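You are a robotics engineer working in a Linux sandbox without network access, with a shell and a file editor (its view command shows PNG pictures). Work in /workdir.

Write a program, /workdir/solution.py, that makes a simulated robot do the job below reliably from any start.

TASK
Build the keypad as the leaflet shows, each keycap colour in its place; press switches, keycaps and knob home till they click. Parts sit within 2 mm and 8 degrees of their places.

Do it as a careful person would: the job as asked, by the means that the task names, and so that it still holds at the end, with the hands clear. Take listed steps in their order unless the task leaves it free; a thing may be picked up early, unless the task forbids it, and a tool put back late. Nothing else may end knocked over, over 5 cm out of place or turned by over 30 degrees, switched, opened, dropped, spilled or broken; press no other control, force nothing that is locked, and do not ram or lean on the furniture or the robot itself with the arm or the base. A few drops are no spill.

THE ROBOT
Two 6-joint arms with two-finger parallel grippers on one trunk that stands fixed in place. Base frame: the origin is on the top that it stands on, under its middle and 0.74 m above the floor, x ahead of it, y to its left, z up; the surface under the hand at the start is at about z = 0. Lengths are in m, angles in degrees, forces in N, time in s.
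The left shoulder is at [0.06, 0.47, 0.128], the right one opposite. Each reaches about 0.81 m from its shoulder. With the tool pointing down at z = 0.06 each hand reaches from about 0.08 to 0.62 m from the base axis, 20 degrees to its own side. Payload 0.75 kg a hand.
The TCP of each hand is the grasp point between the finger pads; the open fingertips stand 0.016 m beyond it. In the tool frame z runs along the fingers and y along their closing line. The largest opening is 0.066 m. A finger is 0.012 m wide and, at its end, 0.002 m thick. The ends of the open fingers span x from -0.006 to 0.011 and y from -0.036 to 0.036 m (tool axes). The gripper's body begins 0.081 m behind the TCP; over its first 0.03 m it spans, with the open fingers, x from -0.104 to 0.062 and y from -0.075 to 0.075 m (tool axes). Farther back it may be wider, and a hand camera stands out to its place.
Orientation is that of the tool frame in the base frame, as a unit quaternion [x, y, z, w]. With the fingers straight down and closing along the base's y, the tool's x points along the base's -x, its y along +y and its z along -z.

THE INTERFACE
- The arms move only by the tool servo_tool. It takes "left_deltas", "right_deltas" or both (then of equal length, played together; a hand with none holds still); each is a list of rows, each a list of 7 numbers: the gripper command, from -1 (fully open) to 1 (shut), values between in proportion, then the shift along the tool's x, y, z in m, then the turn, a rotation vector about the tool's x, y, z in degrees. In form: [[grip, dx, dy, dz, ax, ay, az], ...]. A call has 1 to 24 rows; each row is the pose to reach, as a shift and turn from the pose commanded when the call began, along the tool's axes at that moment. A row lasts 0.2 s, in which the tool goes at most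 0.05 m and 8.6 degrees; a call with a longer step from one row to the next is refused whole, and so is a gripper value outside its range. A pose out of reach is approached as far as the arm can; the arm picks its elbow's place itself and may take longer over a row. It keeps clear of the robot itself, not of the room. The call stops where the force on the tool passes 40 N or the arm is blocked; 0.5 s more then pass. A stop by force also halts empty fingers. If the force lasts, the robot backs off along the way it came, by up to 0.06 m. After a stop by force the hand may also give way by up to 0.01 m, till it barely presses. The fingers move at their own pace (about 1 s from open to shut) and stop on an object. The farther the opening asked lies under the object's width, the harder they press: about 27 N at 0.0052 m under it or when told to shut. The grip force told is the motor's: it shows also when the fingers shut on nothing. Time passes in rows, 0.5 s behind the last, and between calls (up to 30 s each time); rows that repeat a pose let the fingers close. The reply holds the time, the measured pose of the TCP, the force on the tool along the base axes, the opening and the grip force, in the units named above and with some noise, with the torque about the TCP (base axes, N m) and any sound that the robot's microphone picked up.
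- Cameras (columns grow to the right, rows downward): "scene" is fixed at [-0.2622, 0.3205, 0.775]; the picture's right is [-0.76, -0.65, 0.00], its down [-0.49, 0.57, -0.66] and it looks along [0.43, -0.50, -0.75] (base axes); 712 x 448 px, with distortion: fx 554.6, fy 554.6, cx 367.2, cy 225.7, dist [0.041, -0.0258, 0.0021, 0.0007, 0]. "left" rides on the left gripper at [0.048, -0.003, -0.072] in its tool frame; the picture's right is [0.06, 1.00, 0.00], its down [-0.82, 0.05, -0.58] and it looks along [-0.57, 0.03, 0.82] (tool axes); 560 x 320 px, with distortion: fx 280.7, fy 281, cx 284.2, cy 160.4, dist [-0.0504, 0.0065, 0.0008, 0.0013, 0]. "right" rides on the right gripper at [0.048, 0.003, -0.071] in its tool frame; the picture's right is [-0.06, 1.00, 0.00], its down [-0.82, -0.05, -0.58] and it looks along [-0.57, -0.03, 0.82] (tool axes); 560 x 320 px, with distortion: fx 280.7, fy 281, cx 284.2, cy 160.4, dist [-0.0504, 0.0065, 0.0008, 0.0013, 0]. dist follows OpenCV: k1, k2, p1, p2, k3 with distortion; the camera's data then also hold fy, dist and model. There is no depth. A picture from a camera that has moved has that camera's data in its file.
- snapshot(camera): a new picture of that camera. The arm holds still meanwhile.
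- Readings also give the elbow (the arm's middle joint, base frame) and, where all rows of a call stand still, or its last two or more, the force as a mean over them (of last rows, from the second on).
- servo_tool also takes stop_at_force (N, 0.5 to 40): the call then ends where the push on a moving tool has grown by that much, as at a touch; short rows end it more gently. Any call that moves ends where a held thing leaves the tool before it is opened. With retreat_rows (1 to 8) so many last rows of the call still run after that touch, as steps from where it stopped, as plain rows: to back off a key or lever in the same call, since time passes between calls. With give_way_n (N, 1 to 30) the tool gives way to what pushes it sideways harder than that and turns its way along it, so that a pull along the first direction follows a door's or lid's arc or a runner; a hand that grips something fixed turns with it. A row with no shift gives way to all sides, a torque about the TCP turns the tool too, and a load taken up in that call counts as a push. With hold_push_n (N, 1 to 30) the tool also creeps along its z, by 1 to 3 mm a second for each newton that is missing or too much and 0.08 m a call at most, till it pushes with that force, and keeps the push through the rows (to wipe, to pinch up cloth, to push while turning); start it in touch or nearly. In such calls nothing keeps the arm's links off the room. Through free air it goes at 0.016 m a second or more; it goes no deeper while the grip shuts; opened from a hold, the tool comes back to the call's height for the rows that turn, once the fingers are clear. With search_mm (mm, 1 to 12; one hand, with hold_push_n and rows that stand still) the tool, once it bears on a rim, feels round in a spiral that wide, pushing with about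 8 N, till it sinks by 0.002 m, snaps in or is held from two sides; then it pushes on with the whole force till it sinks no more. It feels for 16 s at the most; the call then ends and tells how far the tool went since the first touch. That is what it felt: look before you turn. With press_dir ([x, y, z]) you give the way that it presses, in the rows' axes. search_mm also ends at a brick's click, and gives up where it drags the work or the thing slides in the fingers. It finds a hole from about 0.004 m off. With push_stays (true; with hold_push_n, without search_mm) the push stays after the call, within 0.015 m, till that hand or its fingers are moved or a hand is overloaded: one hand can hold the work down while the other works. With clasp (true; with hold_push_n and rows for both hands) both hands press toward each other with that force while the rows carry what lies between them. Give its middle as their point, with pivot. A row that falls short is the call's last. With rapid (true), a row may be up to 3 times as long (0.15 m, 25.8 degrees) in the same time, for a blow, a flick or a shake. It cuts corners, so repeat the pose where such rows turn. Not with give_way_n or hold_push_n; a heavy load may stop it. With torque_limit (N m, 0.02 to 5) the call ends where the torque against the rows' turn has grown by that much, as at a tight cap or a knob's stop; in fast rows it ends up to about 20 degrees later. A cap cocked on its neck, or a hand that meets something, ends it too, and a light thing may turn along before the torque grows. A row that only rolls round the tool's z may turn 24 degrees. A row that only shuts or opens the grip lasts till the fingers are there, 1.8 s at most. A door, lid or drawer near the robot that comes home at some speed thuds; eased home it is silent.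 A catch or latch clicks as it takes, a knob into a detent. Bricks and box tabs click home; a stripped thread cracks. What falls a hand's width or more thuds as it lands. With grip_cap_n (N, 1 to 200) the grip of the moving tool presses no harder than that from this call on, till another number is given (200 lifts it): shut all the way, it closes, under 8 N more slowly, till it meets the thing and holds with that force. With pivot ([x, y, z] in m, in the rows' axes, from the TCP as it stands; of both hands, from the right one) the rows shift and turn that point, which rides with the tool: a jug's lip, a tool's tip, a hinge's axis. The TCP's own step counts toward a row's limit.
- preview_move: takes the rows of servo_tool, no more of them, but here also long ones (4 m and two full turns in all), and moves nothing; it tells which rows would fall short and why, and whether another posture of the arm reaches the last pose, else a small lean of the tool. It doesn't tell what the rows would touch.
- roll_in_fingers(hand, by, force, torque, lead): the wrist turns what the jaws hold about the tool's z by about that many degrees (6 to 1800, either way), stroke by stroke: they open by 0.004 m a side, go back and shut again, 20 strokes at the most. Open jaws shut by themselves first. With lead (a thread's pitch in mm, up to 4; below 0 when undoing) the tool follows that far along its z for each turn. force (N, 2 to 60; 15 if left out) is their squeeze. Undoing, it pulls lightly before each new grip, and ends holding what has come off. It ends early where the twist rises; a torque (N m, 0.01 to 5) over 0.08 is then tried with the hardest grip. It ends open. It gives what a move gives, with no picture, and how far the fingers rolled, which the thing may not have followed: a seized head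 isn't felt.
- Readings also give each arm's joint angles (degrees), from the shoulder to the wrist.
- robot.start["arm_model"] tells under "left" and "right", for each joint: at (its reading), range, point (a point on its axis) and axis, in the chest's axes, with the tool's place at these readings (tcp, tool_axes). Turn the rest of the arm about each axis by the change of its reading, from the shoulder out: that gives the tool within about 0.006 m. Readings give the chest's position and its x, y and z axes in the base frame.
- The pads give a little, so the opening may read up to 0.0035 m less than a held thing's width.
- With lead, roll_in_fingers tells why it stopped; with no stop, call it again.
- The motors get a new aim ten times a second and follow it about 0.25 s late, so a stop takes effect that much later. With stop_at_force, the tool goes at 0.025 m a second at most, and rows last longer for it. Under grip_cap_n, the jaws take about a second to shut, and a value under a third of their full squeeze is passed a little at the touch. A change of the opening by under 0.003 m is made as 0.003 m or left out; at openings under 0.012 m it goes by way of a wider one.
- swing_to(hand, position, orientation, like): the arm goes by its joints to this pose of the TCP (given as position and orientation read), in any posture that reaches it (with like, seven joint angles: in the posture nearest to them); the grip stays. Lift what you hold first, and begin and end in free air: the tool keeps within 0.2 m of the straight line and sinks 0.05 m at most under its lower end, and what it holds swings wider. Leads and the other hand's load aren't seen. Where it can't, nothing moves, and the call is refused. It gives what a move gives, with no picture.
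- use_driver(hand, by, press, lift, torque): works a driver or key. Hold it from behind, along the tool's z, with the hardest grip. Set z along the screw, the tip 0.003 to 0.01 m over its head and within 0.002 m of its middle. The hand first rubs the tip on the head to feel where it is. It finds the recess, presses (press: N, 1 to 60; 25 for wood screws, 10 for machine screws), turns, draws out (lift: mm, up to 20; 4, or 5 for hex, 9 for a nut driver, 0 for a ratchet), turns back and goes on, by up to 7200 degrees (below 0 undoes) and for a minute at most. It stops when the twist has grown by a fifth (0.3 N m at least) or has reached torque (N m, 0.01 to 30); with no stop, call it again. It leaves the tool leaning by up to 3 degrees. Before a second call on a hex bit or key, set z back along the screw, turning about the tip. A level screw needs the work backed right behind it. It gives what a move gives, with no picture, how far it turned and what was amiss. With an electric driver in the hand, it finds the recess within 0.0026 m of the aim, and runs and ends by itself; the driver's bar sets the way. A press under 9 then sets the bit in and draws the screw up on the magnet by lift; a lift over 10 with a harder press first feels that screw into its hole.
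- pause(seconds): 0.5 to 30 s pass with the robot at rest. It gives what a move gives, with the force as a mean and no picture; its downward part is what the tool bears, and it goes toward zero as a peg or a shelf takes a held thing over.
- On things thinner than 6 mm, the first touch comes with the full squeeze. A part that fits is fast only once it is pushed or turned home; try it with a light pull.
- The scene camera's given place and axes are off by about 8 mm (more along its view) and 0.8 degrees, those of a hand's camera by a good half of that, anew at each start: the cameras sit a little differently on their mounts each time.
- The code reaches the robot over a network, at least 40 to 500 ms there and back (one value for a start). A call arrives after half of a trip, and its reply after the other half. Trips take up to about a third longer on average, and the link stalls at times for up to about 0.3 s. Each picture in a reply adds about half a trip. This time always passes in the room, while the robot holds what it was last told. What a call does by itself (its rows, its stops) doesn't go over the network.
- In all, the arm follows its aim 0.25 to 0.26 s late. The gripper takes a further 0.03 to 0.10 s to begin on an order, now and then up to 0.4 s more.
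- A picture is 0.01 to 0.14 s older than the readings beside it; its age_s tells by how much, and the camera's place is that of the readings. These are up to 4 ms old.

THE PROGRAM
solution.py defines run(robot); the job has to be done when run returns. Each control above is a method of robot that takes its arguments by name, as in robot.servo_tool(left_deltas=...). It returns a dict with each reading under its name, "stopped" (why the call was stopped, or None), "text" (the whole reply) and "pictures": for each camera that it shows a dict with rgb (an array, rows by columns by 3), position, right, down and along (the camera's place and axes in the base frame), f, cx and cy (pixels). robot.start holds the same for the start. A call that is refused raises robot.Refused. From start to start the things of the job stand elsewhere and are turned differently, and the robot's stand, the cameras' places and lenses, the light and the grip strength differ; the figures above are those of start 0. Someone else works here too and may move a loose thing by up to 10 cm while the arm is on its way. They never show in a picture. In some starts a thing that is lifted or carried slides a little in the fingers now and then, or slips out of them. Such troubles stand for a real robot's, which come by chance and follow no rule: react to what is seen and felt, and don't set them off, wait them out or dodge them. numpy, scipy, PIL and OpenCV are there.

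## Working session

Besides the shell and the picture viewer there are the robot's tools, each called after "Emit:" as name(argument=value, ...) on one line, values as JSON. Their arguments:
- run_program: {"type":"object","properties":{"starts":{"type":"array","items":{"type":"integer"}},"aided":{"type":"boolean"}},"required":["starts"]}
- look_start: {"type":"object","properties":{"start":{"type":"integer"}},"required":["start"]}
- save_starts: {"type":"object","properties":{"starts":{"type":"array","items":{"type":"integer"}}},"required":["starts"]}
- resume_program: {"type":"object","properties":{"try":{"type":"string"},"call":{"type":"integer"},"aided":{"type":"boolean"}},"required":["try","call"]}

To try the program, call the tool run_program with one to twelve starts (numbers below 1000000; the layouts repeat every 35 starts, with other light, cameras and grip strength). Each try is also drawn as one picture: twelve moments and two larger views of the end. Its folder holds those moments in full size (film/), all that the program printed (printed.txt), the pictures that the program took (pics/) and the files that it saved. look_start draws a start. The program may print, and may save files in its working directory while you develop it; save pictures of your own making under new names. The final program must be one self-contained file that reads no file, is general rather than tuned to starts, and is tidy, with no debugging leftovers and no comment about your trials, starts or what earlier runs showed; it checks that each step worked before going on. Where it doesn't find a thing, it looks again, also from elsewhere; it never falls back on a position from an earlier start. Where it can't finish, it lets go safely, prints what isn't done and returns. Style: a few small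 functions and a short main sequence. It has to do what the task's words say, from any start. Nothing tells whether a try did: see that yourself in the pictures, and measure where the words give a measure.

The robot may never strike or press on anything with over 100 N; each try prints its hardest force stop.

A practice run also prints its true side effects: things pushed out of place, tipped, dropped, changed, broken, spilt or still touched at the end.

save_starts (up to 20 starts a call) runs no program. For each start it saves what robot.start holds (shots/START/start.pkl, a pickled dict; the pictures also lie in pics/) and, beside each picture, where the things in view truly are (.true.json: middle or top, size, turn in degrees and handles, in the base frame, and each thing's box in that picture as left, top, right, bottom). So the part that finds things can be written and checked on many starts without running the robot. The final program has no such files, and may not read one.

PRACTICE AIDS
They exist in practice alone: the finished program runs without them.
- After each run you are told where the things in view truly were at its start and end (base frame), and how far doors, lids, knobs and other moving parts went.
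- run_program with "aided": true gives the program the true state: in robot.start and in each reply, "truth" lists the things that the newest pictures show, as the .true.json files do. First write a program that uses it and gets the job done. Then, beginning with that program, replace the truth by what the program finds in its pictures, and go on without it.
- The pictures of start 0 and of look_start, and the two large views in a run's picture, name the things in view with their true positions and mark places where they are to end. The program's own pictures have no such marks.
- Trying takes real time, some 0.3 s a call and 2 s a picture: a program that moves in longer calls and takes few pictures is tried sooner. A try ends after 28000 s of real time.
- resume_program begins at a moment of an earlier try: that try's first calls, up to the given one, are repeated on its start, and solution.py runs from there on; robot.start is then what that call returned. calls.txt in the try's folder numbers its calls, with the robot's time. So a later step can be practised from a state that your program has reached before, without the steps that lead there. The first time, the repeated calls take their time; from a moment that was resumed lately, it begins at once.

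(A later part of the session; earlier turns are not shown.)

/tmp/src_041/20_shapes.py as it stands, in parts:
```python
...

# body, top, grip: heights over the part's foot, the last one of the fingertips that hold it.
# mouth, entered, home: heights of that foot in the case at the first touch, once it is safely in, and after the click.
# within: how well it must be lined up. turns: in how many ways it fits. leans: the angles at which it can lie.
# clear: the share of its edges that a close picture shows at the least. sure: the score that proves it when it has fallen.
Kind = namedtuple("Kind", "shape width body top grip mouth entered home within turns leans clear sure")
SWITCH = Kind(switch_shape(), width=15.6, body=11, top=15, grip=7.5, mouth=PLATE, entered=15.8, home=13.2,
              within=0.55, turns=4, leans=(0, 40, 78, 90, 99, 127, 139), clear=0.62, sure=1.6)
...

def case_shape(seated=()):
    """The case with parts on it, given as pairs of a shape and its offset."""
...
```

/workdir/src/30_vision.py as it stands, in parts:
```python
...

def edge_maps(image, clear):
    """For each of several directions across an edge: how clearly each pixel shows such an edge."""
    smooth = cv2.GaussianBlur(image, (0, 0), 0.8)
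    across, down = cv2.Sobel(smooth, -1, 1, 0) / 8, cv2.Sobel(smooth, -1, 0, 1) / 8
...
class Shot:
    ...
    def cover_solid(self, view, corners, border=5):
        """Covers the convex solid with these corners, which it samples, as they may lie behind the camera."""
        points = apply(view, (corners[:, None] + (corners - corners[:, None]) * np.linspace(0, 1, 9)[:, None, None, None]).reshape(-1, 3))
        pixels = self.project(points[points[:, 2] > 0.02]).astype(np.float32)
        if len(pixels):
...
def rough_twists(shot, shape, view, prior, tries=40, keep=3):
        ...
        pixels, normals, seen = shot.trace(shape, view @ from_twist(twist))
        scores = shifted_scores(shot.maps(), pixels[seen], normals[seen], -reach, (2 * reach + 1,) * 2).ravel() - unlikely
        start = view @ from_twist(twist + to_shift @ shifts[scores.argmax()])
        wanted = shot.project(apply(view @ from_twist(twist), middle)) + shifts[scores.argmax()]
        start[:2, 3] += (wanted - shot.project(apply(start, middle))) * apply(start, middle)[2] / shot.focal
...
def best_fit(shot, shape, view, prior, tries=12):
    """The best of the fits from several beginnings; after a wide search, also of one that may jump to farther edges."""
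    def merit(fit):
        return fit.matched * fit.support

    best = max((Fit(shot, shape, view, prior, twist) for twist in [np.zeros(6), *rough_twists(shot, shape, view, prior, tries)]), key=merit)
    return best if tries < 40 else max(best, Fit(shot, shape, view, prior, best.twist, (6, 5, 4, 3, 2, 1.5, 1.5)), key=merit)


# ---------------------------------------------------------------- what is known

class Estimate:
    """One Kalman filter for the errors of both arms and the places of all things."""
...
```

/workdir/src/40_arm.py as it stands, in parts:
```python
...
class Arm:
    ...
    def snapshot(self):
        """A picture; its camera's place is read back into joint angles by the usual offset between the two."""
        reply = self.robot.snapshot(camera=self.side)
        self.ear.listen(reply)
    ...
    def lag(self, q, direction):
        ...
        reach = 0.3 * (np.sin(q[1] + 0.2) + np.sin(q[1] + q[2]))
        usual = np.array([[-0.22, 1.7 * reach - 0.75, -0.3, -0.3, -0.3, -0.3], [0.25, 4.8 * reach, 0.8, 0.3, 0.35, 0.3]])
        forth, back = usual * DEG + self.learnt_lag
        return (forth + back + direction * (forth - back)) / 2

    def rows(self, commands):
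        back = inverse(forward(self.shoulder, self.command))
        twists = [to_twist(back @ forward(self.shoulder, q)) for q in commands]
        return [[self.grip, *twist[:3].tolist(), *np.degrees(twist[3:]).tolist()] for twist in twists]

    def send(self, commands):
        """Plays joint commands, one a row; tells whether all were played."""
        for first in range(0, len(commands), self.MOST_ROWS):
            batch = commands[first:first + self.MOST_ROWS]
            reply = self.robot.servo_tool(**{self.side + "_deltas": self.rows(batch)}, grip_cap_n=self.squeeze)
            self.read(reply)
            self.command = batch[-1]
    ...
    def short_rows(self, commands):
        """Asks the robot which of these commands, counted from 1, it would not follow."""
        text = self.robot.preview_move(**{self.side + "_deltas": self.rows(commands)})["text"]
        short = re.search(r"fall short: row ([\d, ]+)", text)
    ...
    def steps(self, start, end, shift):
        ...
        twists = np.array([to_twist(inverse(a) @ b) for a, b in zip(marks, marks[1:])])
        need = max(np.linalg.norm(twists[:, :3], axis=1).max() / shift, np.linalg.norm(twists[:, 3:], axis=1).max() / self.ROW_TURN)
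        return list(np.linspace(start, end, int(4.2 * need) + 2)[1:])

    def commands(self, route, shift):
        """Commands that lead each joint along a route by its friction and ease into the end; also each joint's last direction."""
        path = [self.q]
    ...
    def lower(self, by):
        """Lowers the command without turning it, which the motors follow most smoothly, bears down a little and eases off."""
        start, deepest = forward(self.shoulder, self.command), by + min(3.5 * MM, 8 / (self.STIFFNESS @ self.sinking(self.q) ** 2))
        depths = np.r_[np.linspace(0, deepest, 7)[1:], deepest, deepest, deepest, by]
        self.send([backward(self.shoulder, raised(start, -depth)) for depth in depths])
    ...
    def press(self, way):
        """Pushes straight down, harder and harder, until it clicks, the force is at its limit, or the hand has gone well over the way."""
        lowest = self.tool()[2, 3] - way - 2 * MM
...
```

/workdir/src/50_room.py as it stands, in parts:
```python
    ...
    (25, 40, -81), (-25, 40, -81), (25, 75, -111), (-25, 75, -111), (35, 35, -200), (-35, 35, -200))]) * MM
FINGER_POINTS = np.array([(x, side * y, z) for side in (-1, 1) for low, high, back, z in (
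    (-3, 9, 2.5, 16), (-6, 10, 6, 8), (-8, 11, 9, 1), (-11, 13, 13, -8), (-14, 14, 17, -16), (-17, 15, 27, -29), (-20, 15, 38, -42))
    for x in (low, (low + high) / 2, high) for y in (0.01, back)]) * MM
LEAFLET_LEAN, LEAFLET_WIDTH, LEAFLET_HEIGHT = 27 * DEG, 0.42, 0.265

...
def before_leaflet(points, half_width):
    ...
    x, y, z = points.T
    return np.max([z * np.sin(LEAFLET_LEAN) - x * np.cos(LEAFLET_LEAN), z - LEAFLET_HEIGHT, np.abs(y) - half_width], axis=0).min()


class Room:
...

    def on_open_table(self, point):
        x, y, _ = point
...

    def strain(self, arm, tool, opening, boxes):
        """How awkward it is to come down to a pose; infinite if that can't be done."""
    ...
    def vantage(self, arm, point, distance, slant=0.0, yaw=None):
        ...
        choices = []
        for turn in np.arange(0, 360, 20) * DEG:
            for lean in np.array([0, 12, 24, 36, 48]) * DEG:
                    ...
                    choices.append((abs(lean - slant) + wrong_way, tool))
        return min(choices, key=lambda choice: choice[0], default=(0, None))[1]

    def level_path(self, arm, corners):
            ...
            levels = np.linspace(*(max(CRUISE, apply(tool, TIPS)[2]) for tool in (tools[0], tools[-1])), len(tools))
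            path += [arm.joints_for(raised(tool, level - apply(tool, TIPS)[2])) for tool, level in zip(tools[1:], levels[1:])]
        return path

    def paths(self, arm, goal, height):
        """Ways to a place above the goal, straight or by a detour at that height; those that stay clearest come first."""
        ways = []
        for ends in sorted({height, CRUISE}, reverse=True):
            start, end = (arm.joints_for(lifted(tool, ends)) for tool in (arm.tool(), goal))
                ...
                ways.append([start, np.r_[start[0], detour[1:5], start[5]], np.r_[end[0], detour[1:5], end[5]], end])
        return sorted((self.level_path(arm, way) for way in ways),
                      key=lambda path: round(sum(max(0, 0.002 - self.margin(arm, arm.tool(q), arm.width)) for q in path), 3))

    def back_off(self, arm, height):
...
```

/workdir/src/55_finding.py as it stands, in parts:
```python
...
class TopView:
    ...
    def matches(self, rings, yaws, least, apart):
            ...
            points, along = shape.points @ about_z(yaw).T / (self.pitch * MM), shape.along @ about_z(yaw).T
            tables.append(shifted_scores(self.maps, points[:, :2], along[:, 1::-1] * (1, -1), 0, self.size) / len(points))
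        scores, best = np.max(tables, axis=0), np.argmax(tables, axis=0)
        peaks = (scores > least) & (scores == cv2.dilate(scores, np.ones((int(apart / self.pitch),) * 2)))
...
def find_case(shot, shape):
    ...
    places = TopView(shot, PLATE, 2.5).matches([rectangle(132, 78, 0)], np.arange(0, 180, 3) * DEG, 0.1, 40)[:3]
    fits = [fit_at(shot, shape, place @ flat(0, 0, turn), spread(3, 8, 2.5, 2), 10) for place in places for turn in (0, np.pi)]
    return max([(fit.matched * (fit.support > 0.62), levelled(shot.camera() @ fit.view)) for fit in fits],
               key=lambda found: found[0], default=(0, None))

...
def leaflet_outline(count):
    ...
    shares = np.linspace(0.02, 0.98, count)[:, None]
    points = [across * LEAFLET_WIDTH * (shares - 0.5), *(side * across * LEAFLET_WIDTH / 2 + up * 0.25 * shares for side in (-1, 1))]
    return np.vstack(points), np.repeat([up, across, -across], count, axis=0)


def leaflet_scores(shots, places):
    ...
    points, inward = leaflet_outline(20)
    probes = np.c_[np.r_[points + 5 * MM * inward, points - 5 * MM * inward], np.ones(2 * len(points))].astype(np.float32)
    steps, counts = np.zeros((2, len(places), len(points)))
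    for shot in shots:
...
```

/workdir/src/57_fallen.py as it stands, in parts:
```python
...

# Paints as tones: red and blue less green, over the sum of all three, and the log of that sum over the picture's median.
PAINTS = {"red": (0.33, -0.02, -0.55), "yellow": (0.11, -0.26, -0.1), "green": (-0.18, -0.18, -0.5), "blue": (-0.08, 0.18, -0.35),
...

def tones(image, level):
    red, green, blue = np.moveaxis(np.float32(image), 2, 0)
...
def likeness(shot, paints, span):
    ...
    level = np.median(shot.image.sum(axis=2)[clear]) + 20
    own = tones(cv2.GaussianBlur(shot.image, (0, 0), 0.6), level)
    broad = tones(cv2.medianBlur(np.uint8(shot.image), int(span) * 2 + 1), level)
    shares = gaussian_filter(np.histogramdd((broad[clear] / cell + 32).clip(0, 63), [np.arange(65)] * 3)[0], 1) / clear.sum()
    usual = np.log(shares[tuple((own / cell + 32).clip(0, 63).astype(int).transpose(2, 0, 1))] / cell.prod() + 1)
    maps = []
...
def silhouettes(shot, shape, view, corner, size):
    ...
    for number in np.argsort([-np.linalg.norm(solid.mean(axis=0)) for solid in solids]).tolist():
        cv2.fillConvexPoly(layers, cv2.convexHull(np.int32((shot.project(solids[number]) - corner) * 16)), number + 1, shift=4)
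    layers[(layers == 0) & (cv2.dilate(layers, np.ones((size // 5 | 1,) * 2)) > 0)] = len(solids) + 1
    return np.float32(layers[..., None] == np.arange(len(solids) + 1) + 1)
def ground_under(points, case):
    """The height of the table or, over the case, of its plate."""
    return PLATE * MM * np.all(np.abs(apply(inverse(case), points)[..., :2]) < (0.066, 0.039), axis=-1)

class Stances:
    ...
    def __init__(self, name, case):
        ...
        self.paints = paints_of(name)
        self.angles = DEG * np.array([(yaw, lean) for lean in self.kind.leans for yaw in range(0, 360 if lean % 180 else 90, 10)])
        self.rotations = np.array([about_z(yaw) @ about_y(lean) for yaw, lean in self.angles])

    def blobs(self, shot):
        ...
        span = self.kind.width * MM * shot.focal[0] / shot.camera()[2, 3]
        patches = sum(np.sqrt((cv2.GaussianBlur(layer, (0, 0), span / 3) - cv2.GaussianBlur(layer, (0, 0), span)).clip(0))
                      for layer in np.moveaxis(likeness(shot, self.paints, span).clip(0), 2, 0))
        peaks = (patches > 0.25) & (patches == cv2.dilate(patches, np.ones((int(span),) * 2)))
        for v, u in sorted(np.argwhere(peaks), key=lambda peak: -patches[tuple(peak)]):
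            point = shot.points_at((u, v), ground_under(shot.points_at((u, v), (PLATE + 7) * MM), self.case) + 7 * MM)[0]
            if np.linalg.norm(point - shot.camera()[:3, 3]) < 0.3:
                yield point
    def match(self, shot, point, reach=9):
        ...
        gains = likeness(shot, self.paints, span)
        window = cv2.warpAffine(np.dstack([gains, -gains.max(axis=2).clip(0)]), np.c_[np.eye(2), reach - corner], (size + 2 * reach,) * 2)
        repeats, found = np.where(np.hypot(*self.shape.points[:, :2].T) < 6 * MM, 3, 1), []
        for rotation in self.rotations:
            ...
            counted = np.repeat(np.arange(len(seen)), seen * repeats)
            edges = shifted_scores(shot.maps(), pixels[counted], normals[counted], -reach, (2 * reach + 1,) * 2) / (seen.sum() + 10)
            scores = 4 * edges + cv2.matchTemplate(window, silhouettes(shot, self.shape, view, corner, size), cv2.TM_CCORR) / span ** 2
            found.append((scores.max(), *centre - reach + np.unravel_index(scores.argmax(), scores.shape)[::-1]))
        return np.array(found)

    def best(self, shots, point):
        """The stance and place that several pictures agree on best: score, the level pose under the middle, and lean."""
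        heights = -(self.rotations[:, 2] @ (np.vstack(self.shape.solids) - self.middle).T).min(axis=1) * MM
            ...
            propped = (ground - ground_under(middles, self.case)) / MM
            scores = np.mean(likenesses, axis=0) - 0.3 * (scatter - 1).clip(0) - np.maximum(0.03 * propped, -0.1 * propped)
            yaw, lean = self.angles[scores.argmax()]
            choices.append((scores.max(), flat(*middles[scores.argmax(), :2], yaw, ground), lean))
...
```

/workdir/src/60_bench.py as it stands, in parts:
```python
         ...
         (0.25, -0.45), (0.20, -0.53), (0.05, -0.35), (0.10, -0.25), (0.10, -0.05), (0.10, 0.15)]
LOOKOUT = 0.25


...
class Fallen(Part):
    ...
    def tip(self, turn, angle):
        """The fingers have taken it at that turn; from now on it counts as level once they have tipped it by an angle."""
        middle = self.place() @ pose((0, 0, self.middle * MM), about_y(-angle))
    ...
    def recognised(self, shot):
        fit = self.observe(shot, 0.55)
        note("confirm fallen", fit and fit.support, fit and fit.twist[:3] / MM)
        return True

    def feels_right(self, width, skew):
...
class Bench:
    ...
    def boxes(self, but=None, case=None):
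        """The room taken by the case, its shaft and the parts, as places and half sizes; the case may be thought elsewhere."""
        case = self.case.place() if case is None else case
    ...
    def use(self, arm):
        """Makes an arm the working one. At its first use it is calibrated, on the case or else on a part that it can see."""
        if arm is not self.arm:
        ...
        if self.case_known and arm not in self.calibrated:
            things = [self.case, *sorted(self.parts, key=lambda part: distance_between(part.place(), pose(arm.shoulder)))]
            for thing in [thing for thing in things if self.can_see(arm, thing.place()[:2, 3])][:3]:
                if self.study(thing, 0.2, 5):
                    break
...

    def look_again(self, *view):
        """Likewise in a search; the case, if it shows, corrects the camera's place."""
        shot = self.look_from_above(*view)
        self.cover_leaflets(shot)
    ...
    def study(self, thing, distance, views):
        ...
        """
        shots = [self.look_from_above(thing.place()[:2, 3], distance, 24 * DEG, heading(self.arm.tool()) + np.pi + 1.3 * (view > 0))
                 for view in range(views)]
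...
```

```bash
cd /workdir; cp solution.py /tmp/before.py; cp -r src /tmp/src_before; cat > tools/cmds.py <<'E'
# python tools/cmds.py RUN solution out : replays a log and writes every call that the program makes
import sys,os,io,contextlib; sys.path.insert(0,'/workdir/tools')
from replay import *
import replay
L=load(sys.argv[1]); src=open(sys.argv[2]).read(); out=open(sys.argv[3],'w'); os.makedirs('/workdir/out/replay',exist_ok=True); os.chdir('/workdir/out/replay')
class R(Replay):
    def __getattr__(s,name):
        f=Replay.__getattr__(s,name)
        def call(**k):
            out.write(name+' '+str({a:(np.round(b,4)+0.0).tolist() if isinstance(b,list) else b for a,b in k.items()})+'\n'); return f(**k)
        return call
g={'__name__':'sol'}; exec(compile(src,sys.argv[2],'exec'),g)
if 'Logged' in g: g['Logged'].dump=lambda s: None
with contextlib.redirect_stdout(io.StringIO()):
    try: g['run'](R(L))
    except End: out.write('end of log\n')
E
(for r in 89 99; do python tools/cmds.py 041_start$r /tmp/before.py /tmp/b_$r.txt; done) > /tmp/b1.log 2>&1 &
(for r in 94 102; do python tools/cmds.py 041_start$r /tmp/before.py /tmp/b_$r.txt; done) > /tmp/b2.log 2>&1 &
python - <<'E'
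exec(open('tools/ed.py').read())

# ---- header
s=open('src/10_kin.py').read()
open('src/10_kin.py','w').write('''"""Builds the keypad of the leaflet: six switches, six keycaps and the knob, each pressed home.

The arms' readings are some degrees off, so everything is measured with the hands' cameras. Edge models
of the case, the parts and the fingers are fitted to the pictures, and one Kalman filter learns from them
both where the things are and how the arms err. A step counts as done when its part is heard to click or
stays put under a light pull. A part that has been moved or has slipped is searched for and taken again.
"""

'''+s)

sub('20_shapes.py','''# body, top, grip: heights over the part's foot, the last one of the fingertips that hold it.
# mouth, entered, home: heights of that foot in the case at the first touch, once it is safely in, and after the click.
# within: how well it must be lined up. turns: in how many ways it fits. leans: the angles at which it can lie.
# clear: the share of its edges that a close picture shows at the least. sure: the score that proves it when it has fallen.
''','''# body, top, grip: heights over the part's foot, the last one of the fingertips that hold it.
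# mouth, entered, home: heights of that foot in the case at the first touch, once it is safely in, and after the click.
# within: how well it must be lined up. turns: in how many ways it fits. leans: the angles at which it can lie.
# clear: the share of its edges that a close picture shows at the least.
# sure: the score that proves it when it has fallen.
''')

f='30_vision.py'
sub(f,'''        points = apply(view, (corners[:, None] + (corners - corners[:, None]) * np.linspace(0, 1, 9)[:, None, None, None]).reshape(-1, 3))
''','''        chords = corners[:, None] + (corners - corners[:, None]) * np.linspace(0, 1, 9)[:, None, None, None]
        points = apply(view, chords.reshape(-1, 3))
''')
sub(f,'''        scores = shifted_scores(shot.maps(), pixels[seen], normals[seen], -reach, (2 * reach + 1,) * 2).ravel() - unlikely
''','''        scores = shifted_scores(shot.maps(), pixels[seen], normals[seen], -reach, (2 * reach + 1,) * 2)
        scores = scores.ravel() - unlikely
''')
between(f,'''    """The best of the fits from several beginnings;''','''

# ---------------------------------------------------------------- what is known''','''    """The best of the fits from several beginnings; after a wide search, also of one that may jump to farther edges."""
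    def merit(fit):
        return fit.matched * fit.support

    twists = [np.zeros(6), *rough_twists(shot, shape, view, prior, tries)]
    best = max((Fit(shot, shape, view, prior, twist) for twist in twists), key=merit)
    if tries < 40:
        return best
    return max(best, Fit(shot, shape, view, prior, best.twist, (6, 5, 4, 3, 2, 1.5, 1.5)), key=merit)
''')

f='40_arm.py'
sub(f,'''        usual = np.array([[-0.22, 1.7 * reach - 0.75, -0.3, -0.3, -0.3, -0.3], [0.25, 4.8 * reach, 0.8, 0.3, 0.35, 0.3]])
''','''        usual = np.array([[-0.22, 1.7 * reach - 0.75, -0.3, -0.3, -0.3, -0.3],
                          [0.25, 4.8 * reach, 0.8, 0.3, 0.35, 0.3]])
''')
sub(f,'''        need = max(np.linalg.norm(twists[:, :3], axis=1).max() / shift, np.linalg.norm(twists[:, 3:], axis=1).max() / self.ROW_TURN)
''','''        need = max(np.linalg.norm(twists[:, :3], axis=1).max() / shift,
                   np.linalg.norm(twists[:, 3:], axis=1).max() / self.ROW_TURN)
''')
sub(f,'''"""Commands that lead each joint along a route by its friction and ease into the end; also each joint's last direction."""''',
 '''"""Commands that lead each joint along a route by its friction and ease into the end; also its last direction."""''')
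sub(f,'''"""Lowers the command without turning it, which the motors follow most smoothly, bears down a little and eases off."""
        start, deepest = forward(self.shoulder, self.command), by + min(3.5 * MM, 8 / (self.STIFFNESS @ self.sinking(self.q) ** 2))
''','''"""Lowers the command without turning it, which the motors follow most smoothly, bears down and eases off."""
        start = forward(self.shoulder, self.command)
        deepest = by + min(3.5 * MM, 8 / (self.STIFFNESS @ self.sinking(self.q) ** 2))
''')
sub(f,'''"""Pushes straight down, harder and harder, until it clicks, the force is at its limit, or the hand has gone well over the way."""''',
 '''"""Pushes straight down ever harder, until a click, the force's limit, or a place well beyond the way."""''')

f='50_room.py'
between(f,'FINGER_POINTS = ','LEAFLET_LEAN,','''
# Sections of a finger, from its tip on: from x, to x, thickness, and z.
FINGER_SECTIONS = ((-3, 9, 2.5, 16), (-6, 10, 6, 8), (-8, 11, 9, 1), (-11, 13, 13, -8), (-14, 14, 17, -16),
                   (-17, 15, 27, -29), (-20, 15, 38, -42))
FINGER_POINTS = np.array([(x, side * y, z) for side in (-1, 1) for low, high, back, z in FINGER_SECTIONS
                          for x in (low, (low + high) / 2, high) for y in (0.01, back)]) * MM
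''')
sub(f,'''    return np.max([z * np.sin(LEAFLET_LEAN) - x * np.cos(LEAFLET_LEAN), z - LEAFLET_HEIGHT, np.abs(y) - half_width], axis=0).min()
''','''    in_front = z * np.sin(LEAFLET_LEAN) - x * np.cos(LEAFLET_LEAN)
    return np.max([in_front, z - LEAFLET_HEIGHT, np.abs(y) - half_width], axis=0).min()


def beside_box(hand, place, size):
    """How far the points of a hand keep from a box, less a berth for those of the gripper's body."""
    berths = 0.02 * (np.arange(len(hand)) < len(BODY))[:, None] * (1, 1, 0.3)
    return np.max(np.abs(apply(inverse(place), hand)) - size - berths, axis=1).min()
''')
between(f,'    def on_open_table','    def strain','''    def from_leaflets(self, points):
        return min(before_leaflet(apply(inverse(foot), points), half_width) for foot, half_width in self.leaflets)

    def on_open_table(self, point):
        x, y, _ = point
        off_the_robot = np.hypot(x, y) > 0.07 and np.hypot(x - 0.06, abs(y) - 0.47) > 0.11
        return off_the_robot and x > -0.06 and y > self.wall + 0.025 and self.from_leaflets([point]) > 0

    def margin(self, arm, tool, opening, boxes=(), berth=BERTH):
        """Roughly how many metres a pose has to spare, also from boxes, with a berth around the arm itself."""
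        q = arm.joints_for(tool)
        leeway = min(q[2] - 32 * DEG, 176 * DEG - q[2], 75 * DEG - abs(q[3]),
                     q[4] - 15 * DEG, 123 * DEG - q[4], 170 * DEG - abs(q[5]))
        limits = min(self.MOST_SWING + arm.outward * q[0], (50 * DEG - arm.outward * q[0]) * 0.3, 0.1 * leeway)
        if limits < -0.002:
            return limits
        hand, upper_arm = hand_points(tool, opening), about_z(q[0]) @ about_y(q[1])[:, 2]
        offsets, body = hand - arm.shoulder, hand[:len(BODY)]
        from_base = np.maximum(np.hypot(*offsets[:, :2].T) - 0.112 + 0.3 * hand[:, 2], hand[:, 2] - 0.085)
        on_arm = np.outer(np.clip(offsets @ upper_arm, -0.04, 0.3), upper_arm)
        from_arm = np.linalg.norm(offsets - on_arm, axis=1) - 0.035
        from_mast = np.hypot(hand[:, 0] + 0.2 * hand[:, 2], hand[:, 1]).min() - 0.055
        from_wall = min(hand[:, 1].min(), arm.shoulder[1] + 0.3 * upper_arm[1] - 0.03) - self.wall - 0.007
        return min(limits, min(from_base.min(), from_arm.min()) - berth, body[:, 2].min() - 0.014, from_mast, from_wall,
                   self.from_leaflets(hand) - 0.006, *(beside_box(hand, *box) - 0.002 for box in boxes))

''')
between(f,'''        for turn in np.arange(0, 360, 20) * DEG:''','''        return min(choices, key=lambda choice: choice[0], default''','''        for turn, lean in product(np.arange(0, 360, 20) * DEG, np.array([0, 12, 24, 36, 48]) * DEG):
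            eye = point - distance * about_z(turn) @ (np.sin(lean), 0, -np.cos(lean))
            tool = lifted(pointing_down(eye, turn, lean - 25 * DEG) @ pose(-arm.mount()[:3, 3]), CRUISE)
            if self.margin(arm, tool, OPENING) > 0.002:
                wrong_way = 0.1 * np.abs(arm.joints_for(tool) - arm.q).max() if yaw is None else 1 - np.cos(turn - yaw)
                choices.append((abs(lean - slant) + wrong_way, tool))
''')
sub(f,'''            path += [arm.joints_for(raised(tool, level - apply(tool, TIPS)[2])) for tool, level in zip(tools[1:], levels[1:])]
''','''            for tool, level in zip(tools[1:], levels[1:]):
                path.append(arm.joints_for(raised(tool, level - apply(tool, TIPS)[2])))
''')
sub(f,'''        """Ways to a place above the goal, straight or by a detour at that height; those that stay clearest come first."""
        ways = []
''','''        """Ways to a place above the goal, straight or by a detour at that height; the clearest come first."""
        def tightness(path):
            return round(sum(max(0, 0.002 - self.margin(arm, arm.tool(q), arm.width)) for q in path), 3)

        ways = []
''')
sub(f,'''        return sorted((self.level_path(arm, way) for way in ways),
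                      key=lambda path: round(sum(max(0, 0.002 - self.margin(arm, arm.tool(q), arm.width)) for q in path), 3))
''','''        return sorted((self.level_path(arm, way) for way in ways), key=tightness)
''')

f='55_finding.py'
sub(f,'''            tables.append(shifted_scores(self.maps, points[:, :2], along[:, 1::-1] * (1, -1), 0, self.size) / len(points))
''','''            normals = along[:, 1::-1] * (1, -1)
            tables.append(shifted_scores(self.maps, points[:, :2], normals, 0, self.size) / len(points))
''')
sub(f,'''    fits = [fit_at(shot, shape, place @ flat(0, 0, turn), spread(3, 8, 2.5, 2), 10) for place in places for turn in (0, np.pi)]
''','''    fits = [fit_at(shot, shape, place @ flat(0, 0, turn), spread(3, 8, 2.5, 2), 10)
            for place in places for turn in (0, np.pi)]
''')
sub(f,'''    points = [across * LEAFLET_WIDTH * (shares - 0.5), *(side * across * LEAFLET_WIDTH / 2 + up * 0.25 * shares for side in (-1, 1))]
    return np.vstack(points), np.repeat([up, across, -across], count, axis=0)
''','''    foot = across * LEAFLET_WIDTH * (shares - 0.5)
    sides = [side * across * LEAFLET_WIDTH / 2 + up * 0.25 * shares for side in (-1, 1)]
    return np.vstack([foot, *sides]), np.repeat([up, across, -across], count, axis=0)
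''')
sub(f,'''    probes = np.c_[np.r_[points + 5 * MM * inward, points - 5 * MM * inward], np.ones(2 * len(points))].astype(np.float32)
''','''    probes = np.float32(np.c_[np.r_[points + 5 * MM * inward, points - 5 * MM * inward], np.ones(2 * len(points))])
''')

f='57_fallen.py'
between(f,'# Paints as tones','def tones','''# Paints as tones: red and blue less green, over the sum of all three, and the log of that sum over its median.
PAINTS = {"red": (0.33, -0.02, -0.55), "yellow": (0.11, -0.26, -0.1), "green": (-0.18, -0.18, -0.5),
          "blue": (-0.08, 0.18, -0.35), "purple": (0.11, 0.18, -0.4), "white": (0.01, -0.02, 0.15),
          "black": (0.0, -0.01, -1.3), "brass": (0.1, -0.18, 0.0)}


def paints_of(name):
    """The paints of a part, in the order of its shape's solids."""
    paints = {"switch": ["black", "white", "red"], "knob": ["brass"]}.get(name, name.split()[:1])
    return [PAINTS[paint] for paint in paints]


''')
sub(f,'''    shares = gaussian_filter(np.histogramdd((broad[clear] / cell + 32).clip(0, 63), [np.arange(65)] * 3)[0], 1) / clear.sum()
''','''    counts, _ = np.histogramdd((broad[clear] / cell + 32).clip(0, 63), [np.arange(65)] * 3)
    shares = gaussian_filter(counts, 1) / clear.sum()
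''')
sub(f,'''        cv2.fillConvexPoly(layers, cv2.convexHull(np.int32((shot.project(solids[number]) - corner) * 16)), number + 1, shift=4)
''','''        hull = cv2.convexHull(np.int32((shot.project(solids[number]) - corner) * 16))
        cv2.fillConvexPoly(layers, hull, number + 1, shift=4)
''')
sub(f,'''        self.angles = DEG * np.array([(yaw, lean) for lean in self.kind.leans for yaw in range(0, 360 if lean % 180 else 90, 10)])
''','''        self.angles = DEG * np.array([(yaw, lean) for lean in self.kind.leans
                                      for yaw in range(0, 360 if lean % 180 else 90, 10)])
''')
sub(f,'''        patches = sum(np.sqrt((cv2.GaussianBlur(layer, (0, 0), span / 3) - cv2.GaussianBlur(layer, (0, 0), span)).clip(0))
                      for layer in np.moveaxis(likeness(shot, self.paints, span).clip(0), 2, 0))
''','''        layers = np.moveaxis(likeness(shot, self.paints, span).clip(0), 2, 0)
        patches = sum(np.sqrt((blurred(layer, span / 3) - blurred(layer, span)).clip(0)) for layer in layers)
''')
sub(f,'tones(cv2.GaussianBlur(shot.image, (0, 0), 0.6), level)','tones(blurred(shot.image, 0.6), level)')
sub('30_vision.py','''def edge_maps(image, clear):''','''def blurred(image, radius):
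    return cv2.GaussianBlur(image, (0, 0), radius)


def edge_maps(image, clear):''')
sub('30_vision.py','smooth = cv2.GaussianBlur(image, (0, 0), 0.8)','smooth = blurred(image, 0.8)')
sub(f,'''            point = shot.points_at((u, v), ground_under(shot.points_at((u, v), (PLATE + 7) * MM), self.case) + 7 * MM)[0]
''','''            ground = ground_under(shot.points_at((u, v), (PLATE + 7) * MM), self.case)
            point = shot.points_at((u, v), ground + 7 * MM)[0]
''')
sub(f,'''        window = cv2.warpAffine(np.dstack([gains, -gains.max(axis=2).clip(0)]), np.c_[np.eye(2), reach - corner], (size + 2 * reach,) * 2)
''','''        gains = np.dstack([gains, -gains.max(axis=2).clip(0)])
        window = cv2.warpAffine(gains, np.c_[np.eye(2), reach - corner], (size + 2 * reach,) * 2)
''')
sub(f,'''            edges = shifted_scores(shot.maps(), pixels[counted], normals[counted], -reach, (2 * reach + 1,) * 2) / (seen.sum() + 10)
            scores = 4 * edges + cv2.matchTemplate(window, silhouettes(shot, self.shape, view, corner, size), cv2.TM_CCORR) / span ** 2
''','''            edges = shifted_scores(shot.maps(), pixels[counted], normals[counted], -reach, (2 * reach + 1,) * 2)
            paint = cv2.matchTemplate(window, silhouettes(shot, self.shape, view, corner, size), cv2.TM_CCORR)
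            scores = 4 * (edges / (seen.sum() + 10)) + paint / span ** 2
''')
sub(f,'''"""The stance and place that several pictures agree on best: score, the level pose under the middle, and lean."""''','''"""The stance that several pictures agree on best: its score, the level pose under its middle, and its lean."""''')
sub(f,'''            scores = np.mean(likenesses, axis=0) - 0.3 * (scatter - 1).clip(0) - np.maximum(0.03 * propped, -0.1 * propped)
''','''            doubts = 0.3 * (scatter - 1).clip(0) + np.maximum(0.03 * propped, -0.1 * propped)
            scores = np.mean(likenesses, axis=0) - doubts
''')

f='60_bench.py'
sub(f,'''"""The fingers have taken it at that turn; from now on it counts as level once they have tipped it by an angle."""''','''"""The fingers have taken it at that turn; it now counts as level once they have tipped it by an angle."""''')
sub(f,'''"""The room taken by the case, its shaft and the parts, as places and half sizes; the case may be thought elsewhere."""''','''"""The room taken by the case (where it is, or at that place), its shaft and the parts: places, half sizes."""''')
sub(f,'''"""Makes an arm the working one. At its first use it is calibrated, on the case or else on a part that it can see."""''','''"""Makes an arm the working one. At its first use it is calibrated, on the case or else on a part."""''')
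sub(f,'''            things = [self.case, *sorted(self.parts, key=lambda part: distance_between(part.place(), pose(arm.shoulder)))]
            for thing in [thing for thing in things if self.can_see(arm, thing.place()[:2, 3])][:3]:
''','''            parts = sorted(self.parts, key=lambda part: distance_between(part.place(), pose(arm.shoulder)))
            for thing in [thing for thing in (self.case, *parts) if self.can_see(arm, thing.place()[:2, 3])][:3]:
''')
sub(f,'''    def look_again(self, *view):
        """Likewise in a search; the case, if it shows, corrects the camera's place."""
''','''    def look_aslant(self, place, distance, turn):
        """A slanted view of a place, once the hand has turned round it by an angle."""
        return self.look_from_above(place[:2, 3], distance, SLANT, heading(self.arm.tool()) + turn)

    def look_again(self, *view):
        """A view from above in a search; the case, if it shows, corrects the camera's place."""
''')
sub(f,'LOOKOUT = 0.25\n','LOOKOUT, SLANT = 0.25, 24 * DEG\n')
sub(f,'''        shots = [self.look_from_above(thing.place()[:2, 3], distance, 24 * DEG, heading(self.arm.tool()) + np.pi + 1.3 * (view > 0))
                 for view in range(views)]
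''','''        shots = [self.look_aslant(thing.place(), distance, np.pi + 1.3 * (view > 0)) for view in range(views)]
''')
sub(f,'''                fit = thing.observe(shot, 0.6, tries=40)
                note("study", fit and fit.support, fit and fit.matched, self.estimate.mean[self.arm.index[:9]] / DEG)
                seen += fit is not None
''','''                seen += thing.observe(shot, 0.6, tries=40) is not None
                note("study", seen, self.estimate.mean[self.arm.index[:9]] / DEG)
''')
sub(f,'''            fit = self.case.observe(shot, 0.55, fewest=fewest)
            if fit:
                note("case", fit.support, fit.matched, fit.twist[:3] / MM)
''','''            if self.case.observe(shot, 0.55, fewest=fewest):
                note("case", self.case.place())
''')
sub(f,'''        fit = self.observe(shot, 0.55)
        note("confirm fallen", fit and fit.support, fit and fit.twist[:3] / MM)
        return True
''','''        """The picture can only refine its place; the fingers will tell whether it is there."""
        self.observe(shot, 0.55)
        return True
''')
sub(f,'''                board = np.array([(z * np.tan(LEAFLET_LEAN), y, z) for z in (0, LEAFLET_HEIGHT) for y in (-half_width, half_width)])
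''','''                corners = product((0, LEAFLET_HEIGHT), (-half_width, half_width))
                board = np.array([(z * np.tan(LEAFLET_LEAN), y, z) for z, y in corners])
''')
sub(f,'''        for matched, place in sorted((find_case(shot, self.case.shape) for shot in shots), key=lambda found: -found[0])[:3]:
''','''        sightings = [find_case(shot, self.case.shape) for shot in shots]
        for matched, place in sorted(sightings, key=lambda found: -found[0])[:3]:
''')
between(f,'''    def spot_parts(self, shots):''','''    def spot_fallen''','''    def trust_in(self, name, place, sightings):
        """How well sightings bear out a part at a place, less for each time that none was there."""
        seen = sum(fit - 0.5 for other, at, fit in sightings if other == name and distance_between(at, place) < 0.012)
        return seen - 0.1 * sum(distance_between(at, place) < 0.018 for at in self.doubted)

    def spot_parts(self, shots):
        """Adds the parts that these pictures show and that are not known yet."""
        sightings, keypad = [], np.r_[rectangle(134, 80, 0), rectangle(134, 80, PLATE), rectangle(114, 60, 37)] * MM
        for shot in map(copy, shots):
            shot.cover_solid(inverse(shot.camera()) @ self.case.place(), keypad, 1)
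            sightings += find_parts(shot)
        trusts = [self.trust_in(name, place, sightings) for name, place, _ in sightings]
        for trust, (name, place, _) in sorted(zip(trusts, sightings), key=lambda item: -item[0] - item[1][2]):
            is_new = all(part.holder or distance_between(part.place(), place) > 0.018 for part in self.parts)
            if is_new and trust > 0.18:
                self.parts.append(Part(self.estimate, name, place, trust))
                note("found", name, trust, place[:2, 3] * 1000)

    def examine(self, name, point):
        """Looks at a point from three sides: how surely such a part lies there, its place and its lean."""
        self.turn_to(point[:2])
        yaws = heading(self.arm.tool()) + np.array([3, 5, 1]) * np.pi / 3
        shots = (self.look_again(point[:2], 0.15, SLANT, yaw) for yaw in yaws)
        return Stances(name, self.case.place()).best(shots, point)

''')
between(f,'''        known += [self.case.place() @ in_case(xy, 0) for part''','''        note("hints"''','''        known += [self.case.place() @ in_case(xy, 0) for part, xy in self.seated
                  if part.kind is not SWITCH or name == "switch"]
        points = [point for point in stances.blobs(shot) if self.room.on_open_table(point)
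                  and not near(point, known, 0.011) and near(point, self.dismissed, 0.011) < 2]
        hints = [(stances.match(shot, point)[:, 0].max(), point) for point in points[:8]]
        hints.sort(key=lambda hint: -hint[0])
''')
sub(f,'''            score, place, lean = self.examine(name, point)
            benefit''','''            score, place, lean = self.examine(name, point)
            note("stance", name, score, place, lean / DEG)
            benefit''')
sub(f,'''self.look_at_case(self.look_from_above(socket()[:2, 3], 0.15, 24 * DEG, heading(self.arm.tool()) + turn))''','''self.look_at_case(self.look_aslant(socket(), 0.15, turn))''')
sub(f,'''                _, place, lean = self.examine(name, apply(shot.camera() @ askew.view, (0, 0, kind_of(name).body / 2 * MM)))
''','''                middle = apply(shot.camera() @ askew.view, (0, 0, kind_of(name).body / 2 * MM))
                _, place, lean = self.examine(name, middle)
''')
sub(f,'(near, 0.19, 24 * DEG, 2.5), (near, 0.19, 24 * DEG, -1.0)','(near, 0.19, SLANT, 2.5), (near, 0.19, SLANT, -1.0)')
sub(f,'(np.add(spot, shift), 0.19, 24 * DEG, yaw)','(np.add(spot, shift), 0.19, SLANT, yaw)')

f='70_job.py'
between(f,'''        boxes, tilt = [box for box in self.bench.boxes(but)''','''    def choose_seat''','''        boxes = [box for box in self.bench.boxes(but) if distance_between(box[0], place) < 0.22]
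        tilt = tilt_of(grip.tool)

        def pose_for(turn, skew):
            return grip.arm, place @ flat(0, 0, turn + skew) @ grip.tool, opening(kind, play, skew)

        def cost(turn, skew):
            return self.room.strain(*pose_for(turn, skew), boxes) + 2 * tilt ** 2 + max(0, tilt) + 3 * skew ** 2

        choices = sorted(Choice(cost(turn, skew), turn, skew, play) for turn in turns_of(kind) for skew in skews)
        for choice in choices[:5]:
            if choice.cost < np.inf and self.room.allows(*pose_for(choice.turn, choice.skew), force):
                return choice
        return Choice(np.inf, 0.0, 0.0, play)

''')
sub(f,'''class Planner:
''','''def turns_of(kind):
    return np.arange(kind.turns) * 2 * np.pi / kind.turns


class Planner:
    """Chooses arms, grips and turns that keep the hand clear and its joints at ease."""

''')
sub(f,'''        extra = 1.5 * sum(arm is grip.arm and abs(tilt_of(tool) - tilt_of(grip.tool)) < 5 * DEG for arm, tool in self.failures)
''','''        extra = 1.5 * sum(arm is grip.arm and abs(tilt_of(tool) - tilt_of(grip.tool)) < 5 * DEG
                          for arm, tool in self.failures)
''')
between(f,'''    def takes(self, parts, grips, skews):''','''    def rest_for''','''    def easiest_take(self, parts, grip, skews):
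        """How a grip best gets one of these parts into the hand: cost, part and choice."""
        takes = []
        for part in parts:
            choice = self.choose(grip, part.kind, part.place(), part, skews)
            takes.append((choice.cost + 0.3 / part.trust + 0.4 * (grip.arm is not self.bench.arm), part, choice))
        return min(takes, key=lambda take: take[0])

    def rests(self, kind):
        """Free places on the table."""
        for x, y in RESTS:
            gaps = [np.max(np.abs(apply(inverse(place), (x, y, 0))) - size) for place, size in self.bench.boxes()]
            if min(gaps) > 0.028:
                yield from (flat(x, y, yaw * DEG) for yaw in (0, 45)[:1 + (kind is not KNOB)])

''')
sub(f,'takes = self.takes(parts, grips, (0.0,))','takes = [self.easiest_take(parts, grip, (0.0,)) for grip in grips]')
sub(f,'takes, straight = self.takes(parts, grips, SKEWS), False','takes, straight = [self.easiest_take(parts, grip, SKEWS) for grip in grips], False')
sub(f,'''"""The first free place on which the held part can be put down: flat if the hand's slant allows, else on an edge."""''','''"""The first free place for putting the held part down: flat if the hand's slant allows, else on an edge."""''')
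between(f,'''        """The strain at the most awkward socket''','''            boxes.append((case @ in_case(xy, kind.home)''','''        """The strain at the most awkward socket that is left, with the case at this place; it stops at a limit."""
        boxes, worst = self.bench.boxes(case=case)[:2 + len(self.bench.seated)], 0
        for name, xy in self.bench.open_steps():
            kind, strains = kind_of(name), []
            for arm, tilt, turn in product(self.bench.arms, TILTS, turns_of(kind)):
                tool = case @ in_case(xy, kind.entered, turn) @ grasp(kind, tilt)
                strains.append(self.room.strain(arm, tool, opening(kind, SNUG), boxes) + tilt ** 2)
            worst = max(worst, min(strains))
''')
between(f,'''        things = [(part.place()[:3, 3], 0.025)''','''            if min(gaps) < min(berth''','''        things = [(part.place()[:3, 3], 0.025) for part in self.bench.parts]
        things += [(arm.shoulder, 0.1) for arm in self.bench.arms] + [(np.zeros(3), 0.06)]
        for point, berth in things:
            gaps = [np.linalg.norm((np.abs(apply(inverse(place), point)[:2]) - CASE_SIZE[:2]).clip(0)) for place in places]
''')
sub(f,'''            gaps = [np.linalg.norm((np.abs(apply(inverse(place), point)[:2]) - CASE_SIZE[:2]).clip(0)) for place in places]
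''','''            gaps = [np.linalg.norm(beyond_case(point, place).clip(0)) for place in places]
''')
sub('20_shapes.py','''def case_shape(seated=()):''','''def beyond_case(points, case):
    """How far points lie outside the case, along its length and its width; below zero within it."""
    return np.abs(apply(inverse(case), points)[..., :2]) - (0.066, 0.039)


def case_shape(seated=()):''')
sub('57_fallen.py','np.all(np.abs(apply(inverse(case), points)[..., :2]) < (0.066, 0.039), axis=-1)','np.all(beyond_case(points, case) < 0, axis=-1)')
between(f,'''        """How to slide the case a little''','''            way = [pose(share * step)''','''        """How to slide the case a little, so that all sockets can be reached: handle, its socket, grip and way."""
        start, ways = self.bench.case.place(), []
        steps, turns = [np.zeros(3), *circle(80, 0, corners=16) * MM], np.array([0, -12, 12, -24, 24]) * DEG
        for step, turn in product(steps, turns):
''')
sub(f,'in product(self.bench.seated, self.bench.arms, TILTS, np.arange(4) * np.pi / 2):','in product(self.bench.seated, self.bench.arms, TILTS, QUARTERS):')
sub(f,'product(self.bench.arms, TILTS, np.arange(4) * np.pi / 2, shifts[:count])','product(self.bench.arms, TILTS, QUARTERS, shifts[:count])')
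sub(f,'''RESTS = sorted(''','''QUARTERS = np.arange(4) * np.pi / 2
RESTS = sorted(''')
sub(f,'''"""How to take a fallen part so that it can be tipped nearest to upright: grip, choice and the angle to tip it by."""''','''"""How to take a fallen part so that it can be tipped nearest to upright: grip, choice and angle to tip by."""''')
between(f,'''                choice = self.choose(grip, part.kind._replace(turns=1)''','''                ways.append((costs.min(), grip''','''                place, axis = part.place() @ flat(0, 0, turn), about_z(-turn) @ part.stance[:, 2]
                choice = self.choose(grip, part.kind._replace(turns=1), place, part, skews, play)
                leans = np.array([np.arccos(about_y(tilt - end)[2] @ axis * 0.9999) for end in TILTS])
                costs = (choice.cost + 8 * (leans - 15 * DEG).clip(0) + TILTS ** 2 + 200 * np.linalg.norm(shift)
                         + (arm is not self.bench.arm))
''')
sub(f,'''class Job:
    def __init__(self, robot):
        self.bench = Bench(robot)
        self.room, self.case, self.ear, self.planner = self.bench.room, self.bench.case, self.bench.ear, Planner(self.bench)
''','''class Job:
    """The handling of the parts."""

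    def __init__(self, robot):
        self.bench = bench = Bench(robot)
        self.room, self.case, self.ear, self.planner = bench.room, bench.case, bench.ear, Planner(bench)
''')
sub(f,'''"""In mm, how far off the middle and how high the part's foot is, and whether it is seen to stand upright."""''','''"""In mm, how far off the middle and how high the part's foot is, and whether it is seen upright."""''')
sub(f,'''"""Sees to it that a part in its socket is fast, by its click or else by a pull. A loose one stays in the hand."""''','''"""Sees to it that a part in its socket is fast, by its click or a pull. A loose one stays in the hand."""''')
sub(f,'''bench.look_from_above(part.place()[:2, 3], 0.15, 24 * DEG, heading(arm.tool()) + 2)''','''bench.look_aslant(part.place(), 0.15, 2)''')
sub(f,'''            except Blocked:
                note("BLOCKED")
''','''            except Blocked:
                note("BLOCKED")
                continue
''')
# a refused call is handled like a blocked arm
sub('40_arm.py','''    def send(self, commands):
        """Plays joint commands, one a row; tells whether all were played."""
        for first in range(0, len(commands), self.MOST_ROWS):
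            batch = commands[first:first + self.MOST_ROWS]
            reply = self.robot.servo_tool(**{self.side + "_deltas": self.rows(batch)}, grip_cap_n=self.squeeze)
''','''    def call(self, control, **arguments):
        try:
            return control(**arguments)
        except self.robot.Refused as reason:
            self.upset = True
            raise Blocked(reason) from None

    def send(self, commands):
        """Plays joint commands, one a row; tells whether all were played."""
        for first in range(0, len(commands), self.MOST_ROWS):
            batch = commands[first:first + self.MOST_ROWS]
            reply = self.call(self.robot.servo_tool, **self.rows(batch), grip_cap_n=self.squeeze)
''')
sub('40_arm.py','''        return [[self.grip, *twist[:3].tolist(), *np.degrees(twist[3:]).tolist()] for twist in twists]
''','''        rows = [[self.grip, *twist[:3].tolist(), *np.degrees(twist[3:]).tolist()] for twist in twists]
        return {self.side + "_deltas": rows}
''')
sub('40_arm.py','''    def rows(self, commands):
''','''    def rows(self, commands):
        """Joint commands as the argument that the robot takes."""
''')
sub('40_arm.py','''self.robot.preview_move(**{self.side + "_deltas": self.rows(commands)})["text"]''','''self.call(self.robot.preview_move, **self.rows(commands))["text"]''')
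sub('40_arm.py','''self.robot.snapshot(camera=self.side)''','''self.call(self.robot.snapshot, camera=self.side)''')
sub(f,'except (*MISHAPS, robot.Refused) as reason:','except MISHAPS as reason:')
E
python tools/final.py /tmp/final.py; awk 'length>120 {print FNR": "$0}' /tmp/final.py; wait; cat /tmp/b1.log /tmp/b2.log; wc -l /tmp/b_*.txt
```

```text
2059 lines
733:         """Commands that lead each joint along a route by its friction and ease into the end; also its last direction."""
    637 /tmp/b_102.txt
    651 /tmp/b_89.txt
    596 /tmp/b_94.txt
    634 /tmp/b_99.txt
   2518 total
```

```bash
cd /workdir; python - <<'E'
exec(open('tools/ed.py').read())
sub('40_arm.py','''"""Commands that lead each joint along a route by its friction and ease into the end; also its last direction."""''','''"""Commands that lead each joint along a route by its friction and ease into the end, and its last way."""''')
E
python tools/final.py /tmp/final.py
(for r in 89 99; do python tools/cmds.py 041_start$r /tmp/final.py /tmp/a_$r.txt; done) > /tmp/b1.log 2>&1 &
(for r in 94 102; do python tools/cmds.py 041_start$r /tmp/final.py /tmp/a_$r.txt; done) > /tmp/b2.log 2>&1 &
python - <<'E'
# undefined and unused names
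import ast,builtins,symtable,re
src=open('/tmp/final.py').read(); t=ast.parse(src)
top=symtable.symtable(src,'f','exec'); defined={s.get_name() for s in top.get_symbols() if s.is_assigned() or s.is_imported()}
def walk(tb):
    for s in tb.get_symbols():
        if s.is_global() and s.is_referenced() and s.get_name() not in defined and not hasattr(builtins,s.get_name()): print('undefined',tb.get_name(),s.get_name())
    for c in tb.get_children(): walk(c)
walk(top)
for n in defined:
    if len(re.findall(r'\b'+n+r'\b',src))<2: print('unused global',n)
for f in ast.walk(t):
    if isinstance(f,ast.FunctionDef):
        st={n.id for n in ast.walk(f) if isinstance(n,ast.Name) and isinstance(n.ctx,ast.Store)}|{a.arg for a in f.args.args}
        ld={n.id for n in ast.walk(f) if isinstance(n,ast.Name) and isinstance(n.ctx,ast.Load)}
        if st-ld-{'_','self'}: print('unused local',f.name,st-ld-{'_','self'})
        if len(re.findall(r'\b'+f.name+r'\b',src))<2: print('unused function',f.name)
attrs={n.attr for n in ast.walk(t) if isinstance(n,ast.Attribute) and isinstance(n.ctx,ast.Store)}-{n.attr for n in ast.walk(t) if isinstance(n,ast.Attribute) and isinstance(n.ctx,ast.Load)}
print('unread attrs',attrs)
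fs=[(n.end_lineno-n.lineno+1,n.name) for n in ast.walk(t) if isinstance(n,ast.FunctionDef)]
print(len(fs),sorted(fs)[-10:])
E
wait; cat /tmp/b1.log /tmp/b2.log; for r in 89 94 99 102; do cmp /tmp/a_$r.txt /tmp/b_$r.txt && echo same $r; done
```

```text
2059 lines
unused global run
unused function run
unused local feels_right {'skew'}
unused local check_hold {'shot'}
unread attrs set()
227 [(20, 'study'), (22, '__init__'), (23, 'fit_part'), (23, 'spot_fallen'), (25, 'rough_twists'), (27, 'attempt'), (27, 'pick'), (28, 'slide_case'), (31, 'plan'), (38, 'insert')]
same 89
same 94
same 99
same 102
```

```bash
cd /workdir; python tools/final.py; cp solution.py /tmp/final_v1.py; grep -n -i -E "note\(|pickle|open\(|print\(|truth|start [0-9]|trial" solution.py
```

```text
2059 lines
2058:        print("Stopped:", repr(reason), "- not done:", ", ".join(name for name, _ in job.bench.open_steps()))
```

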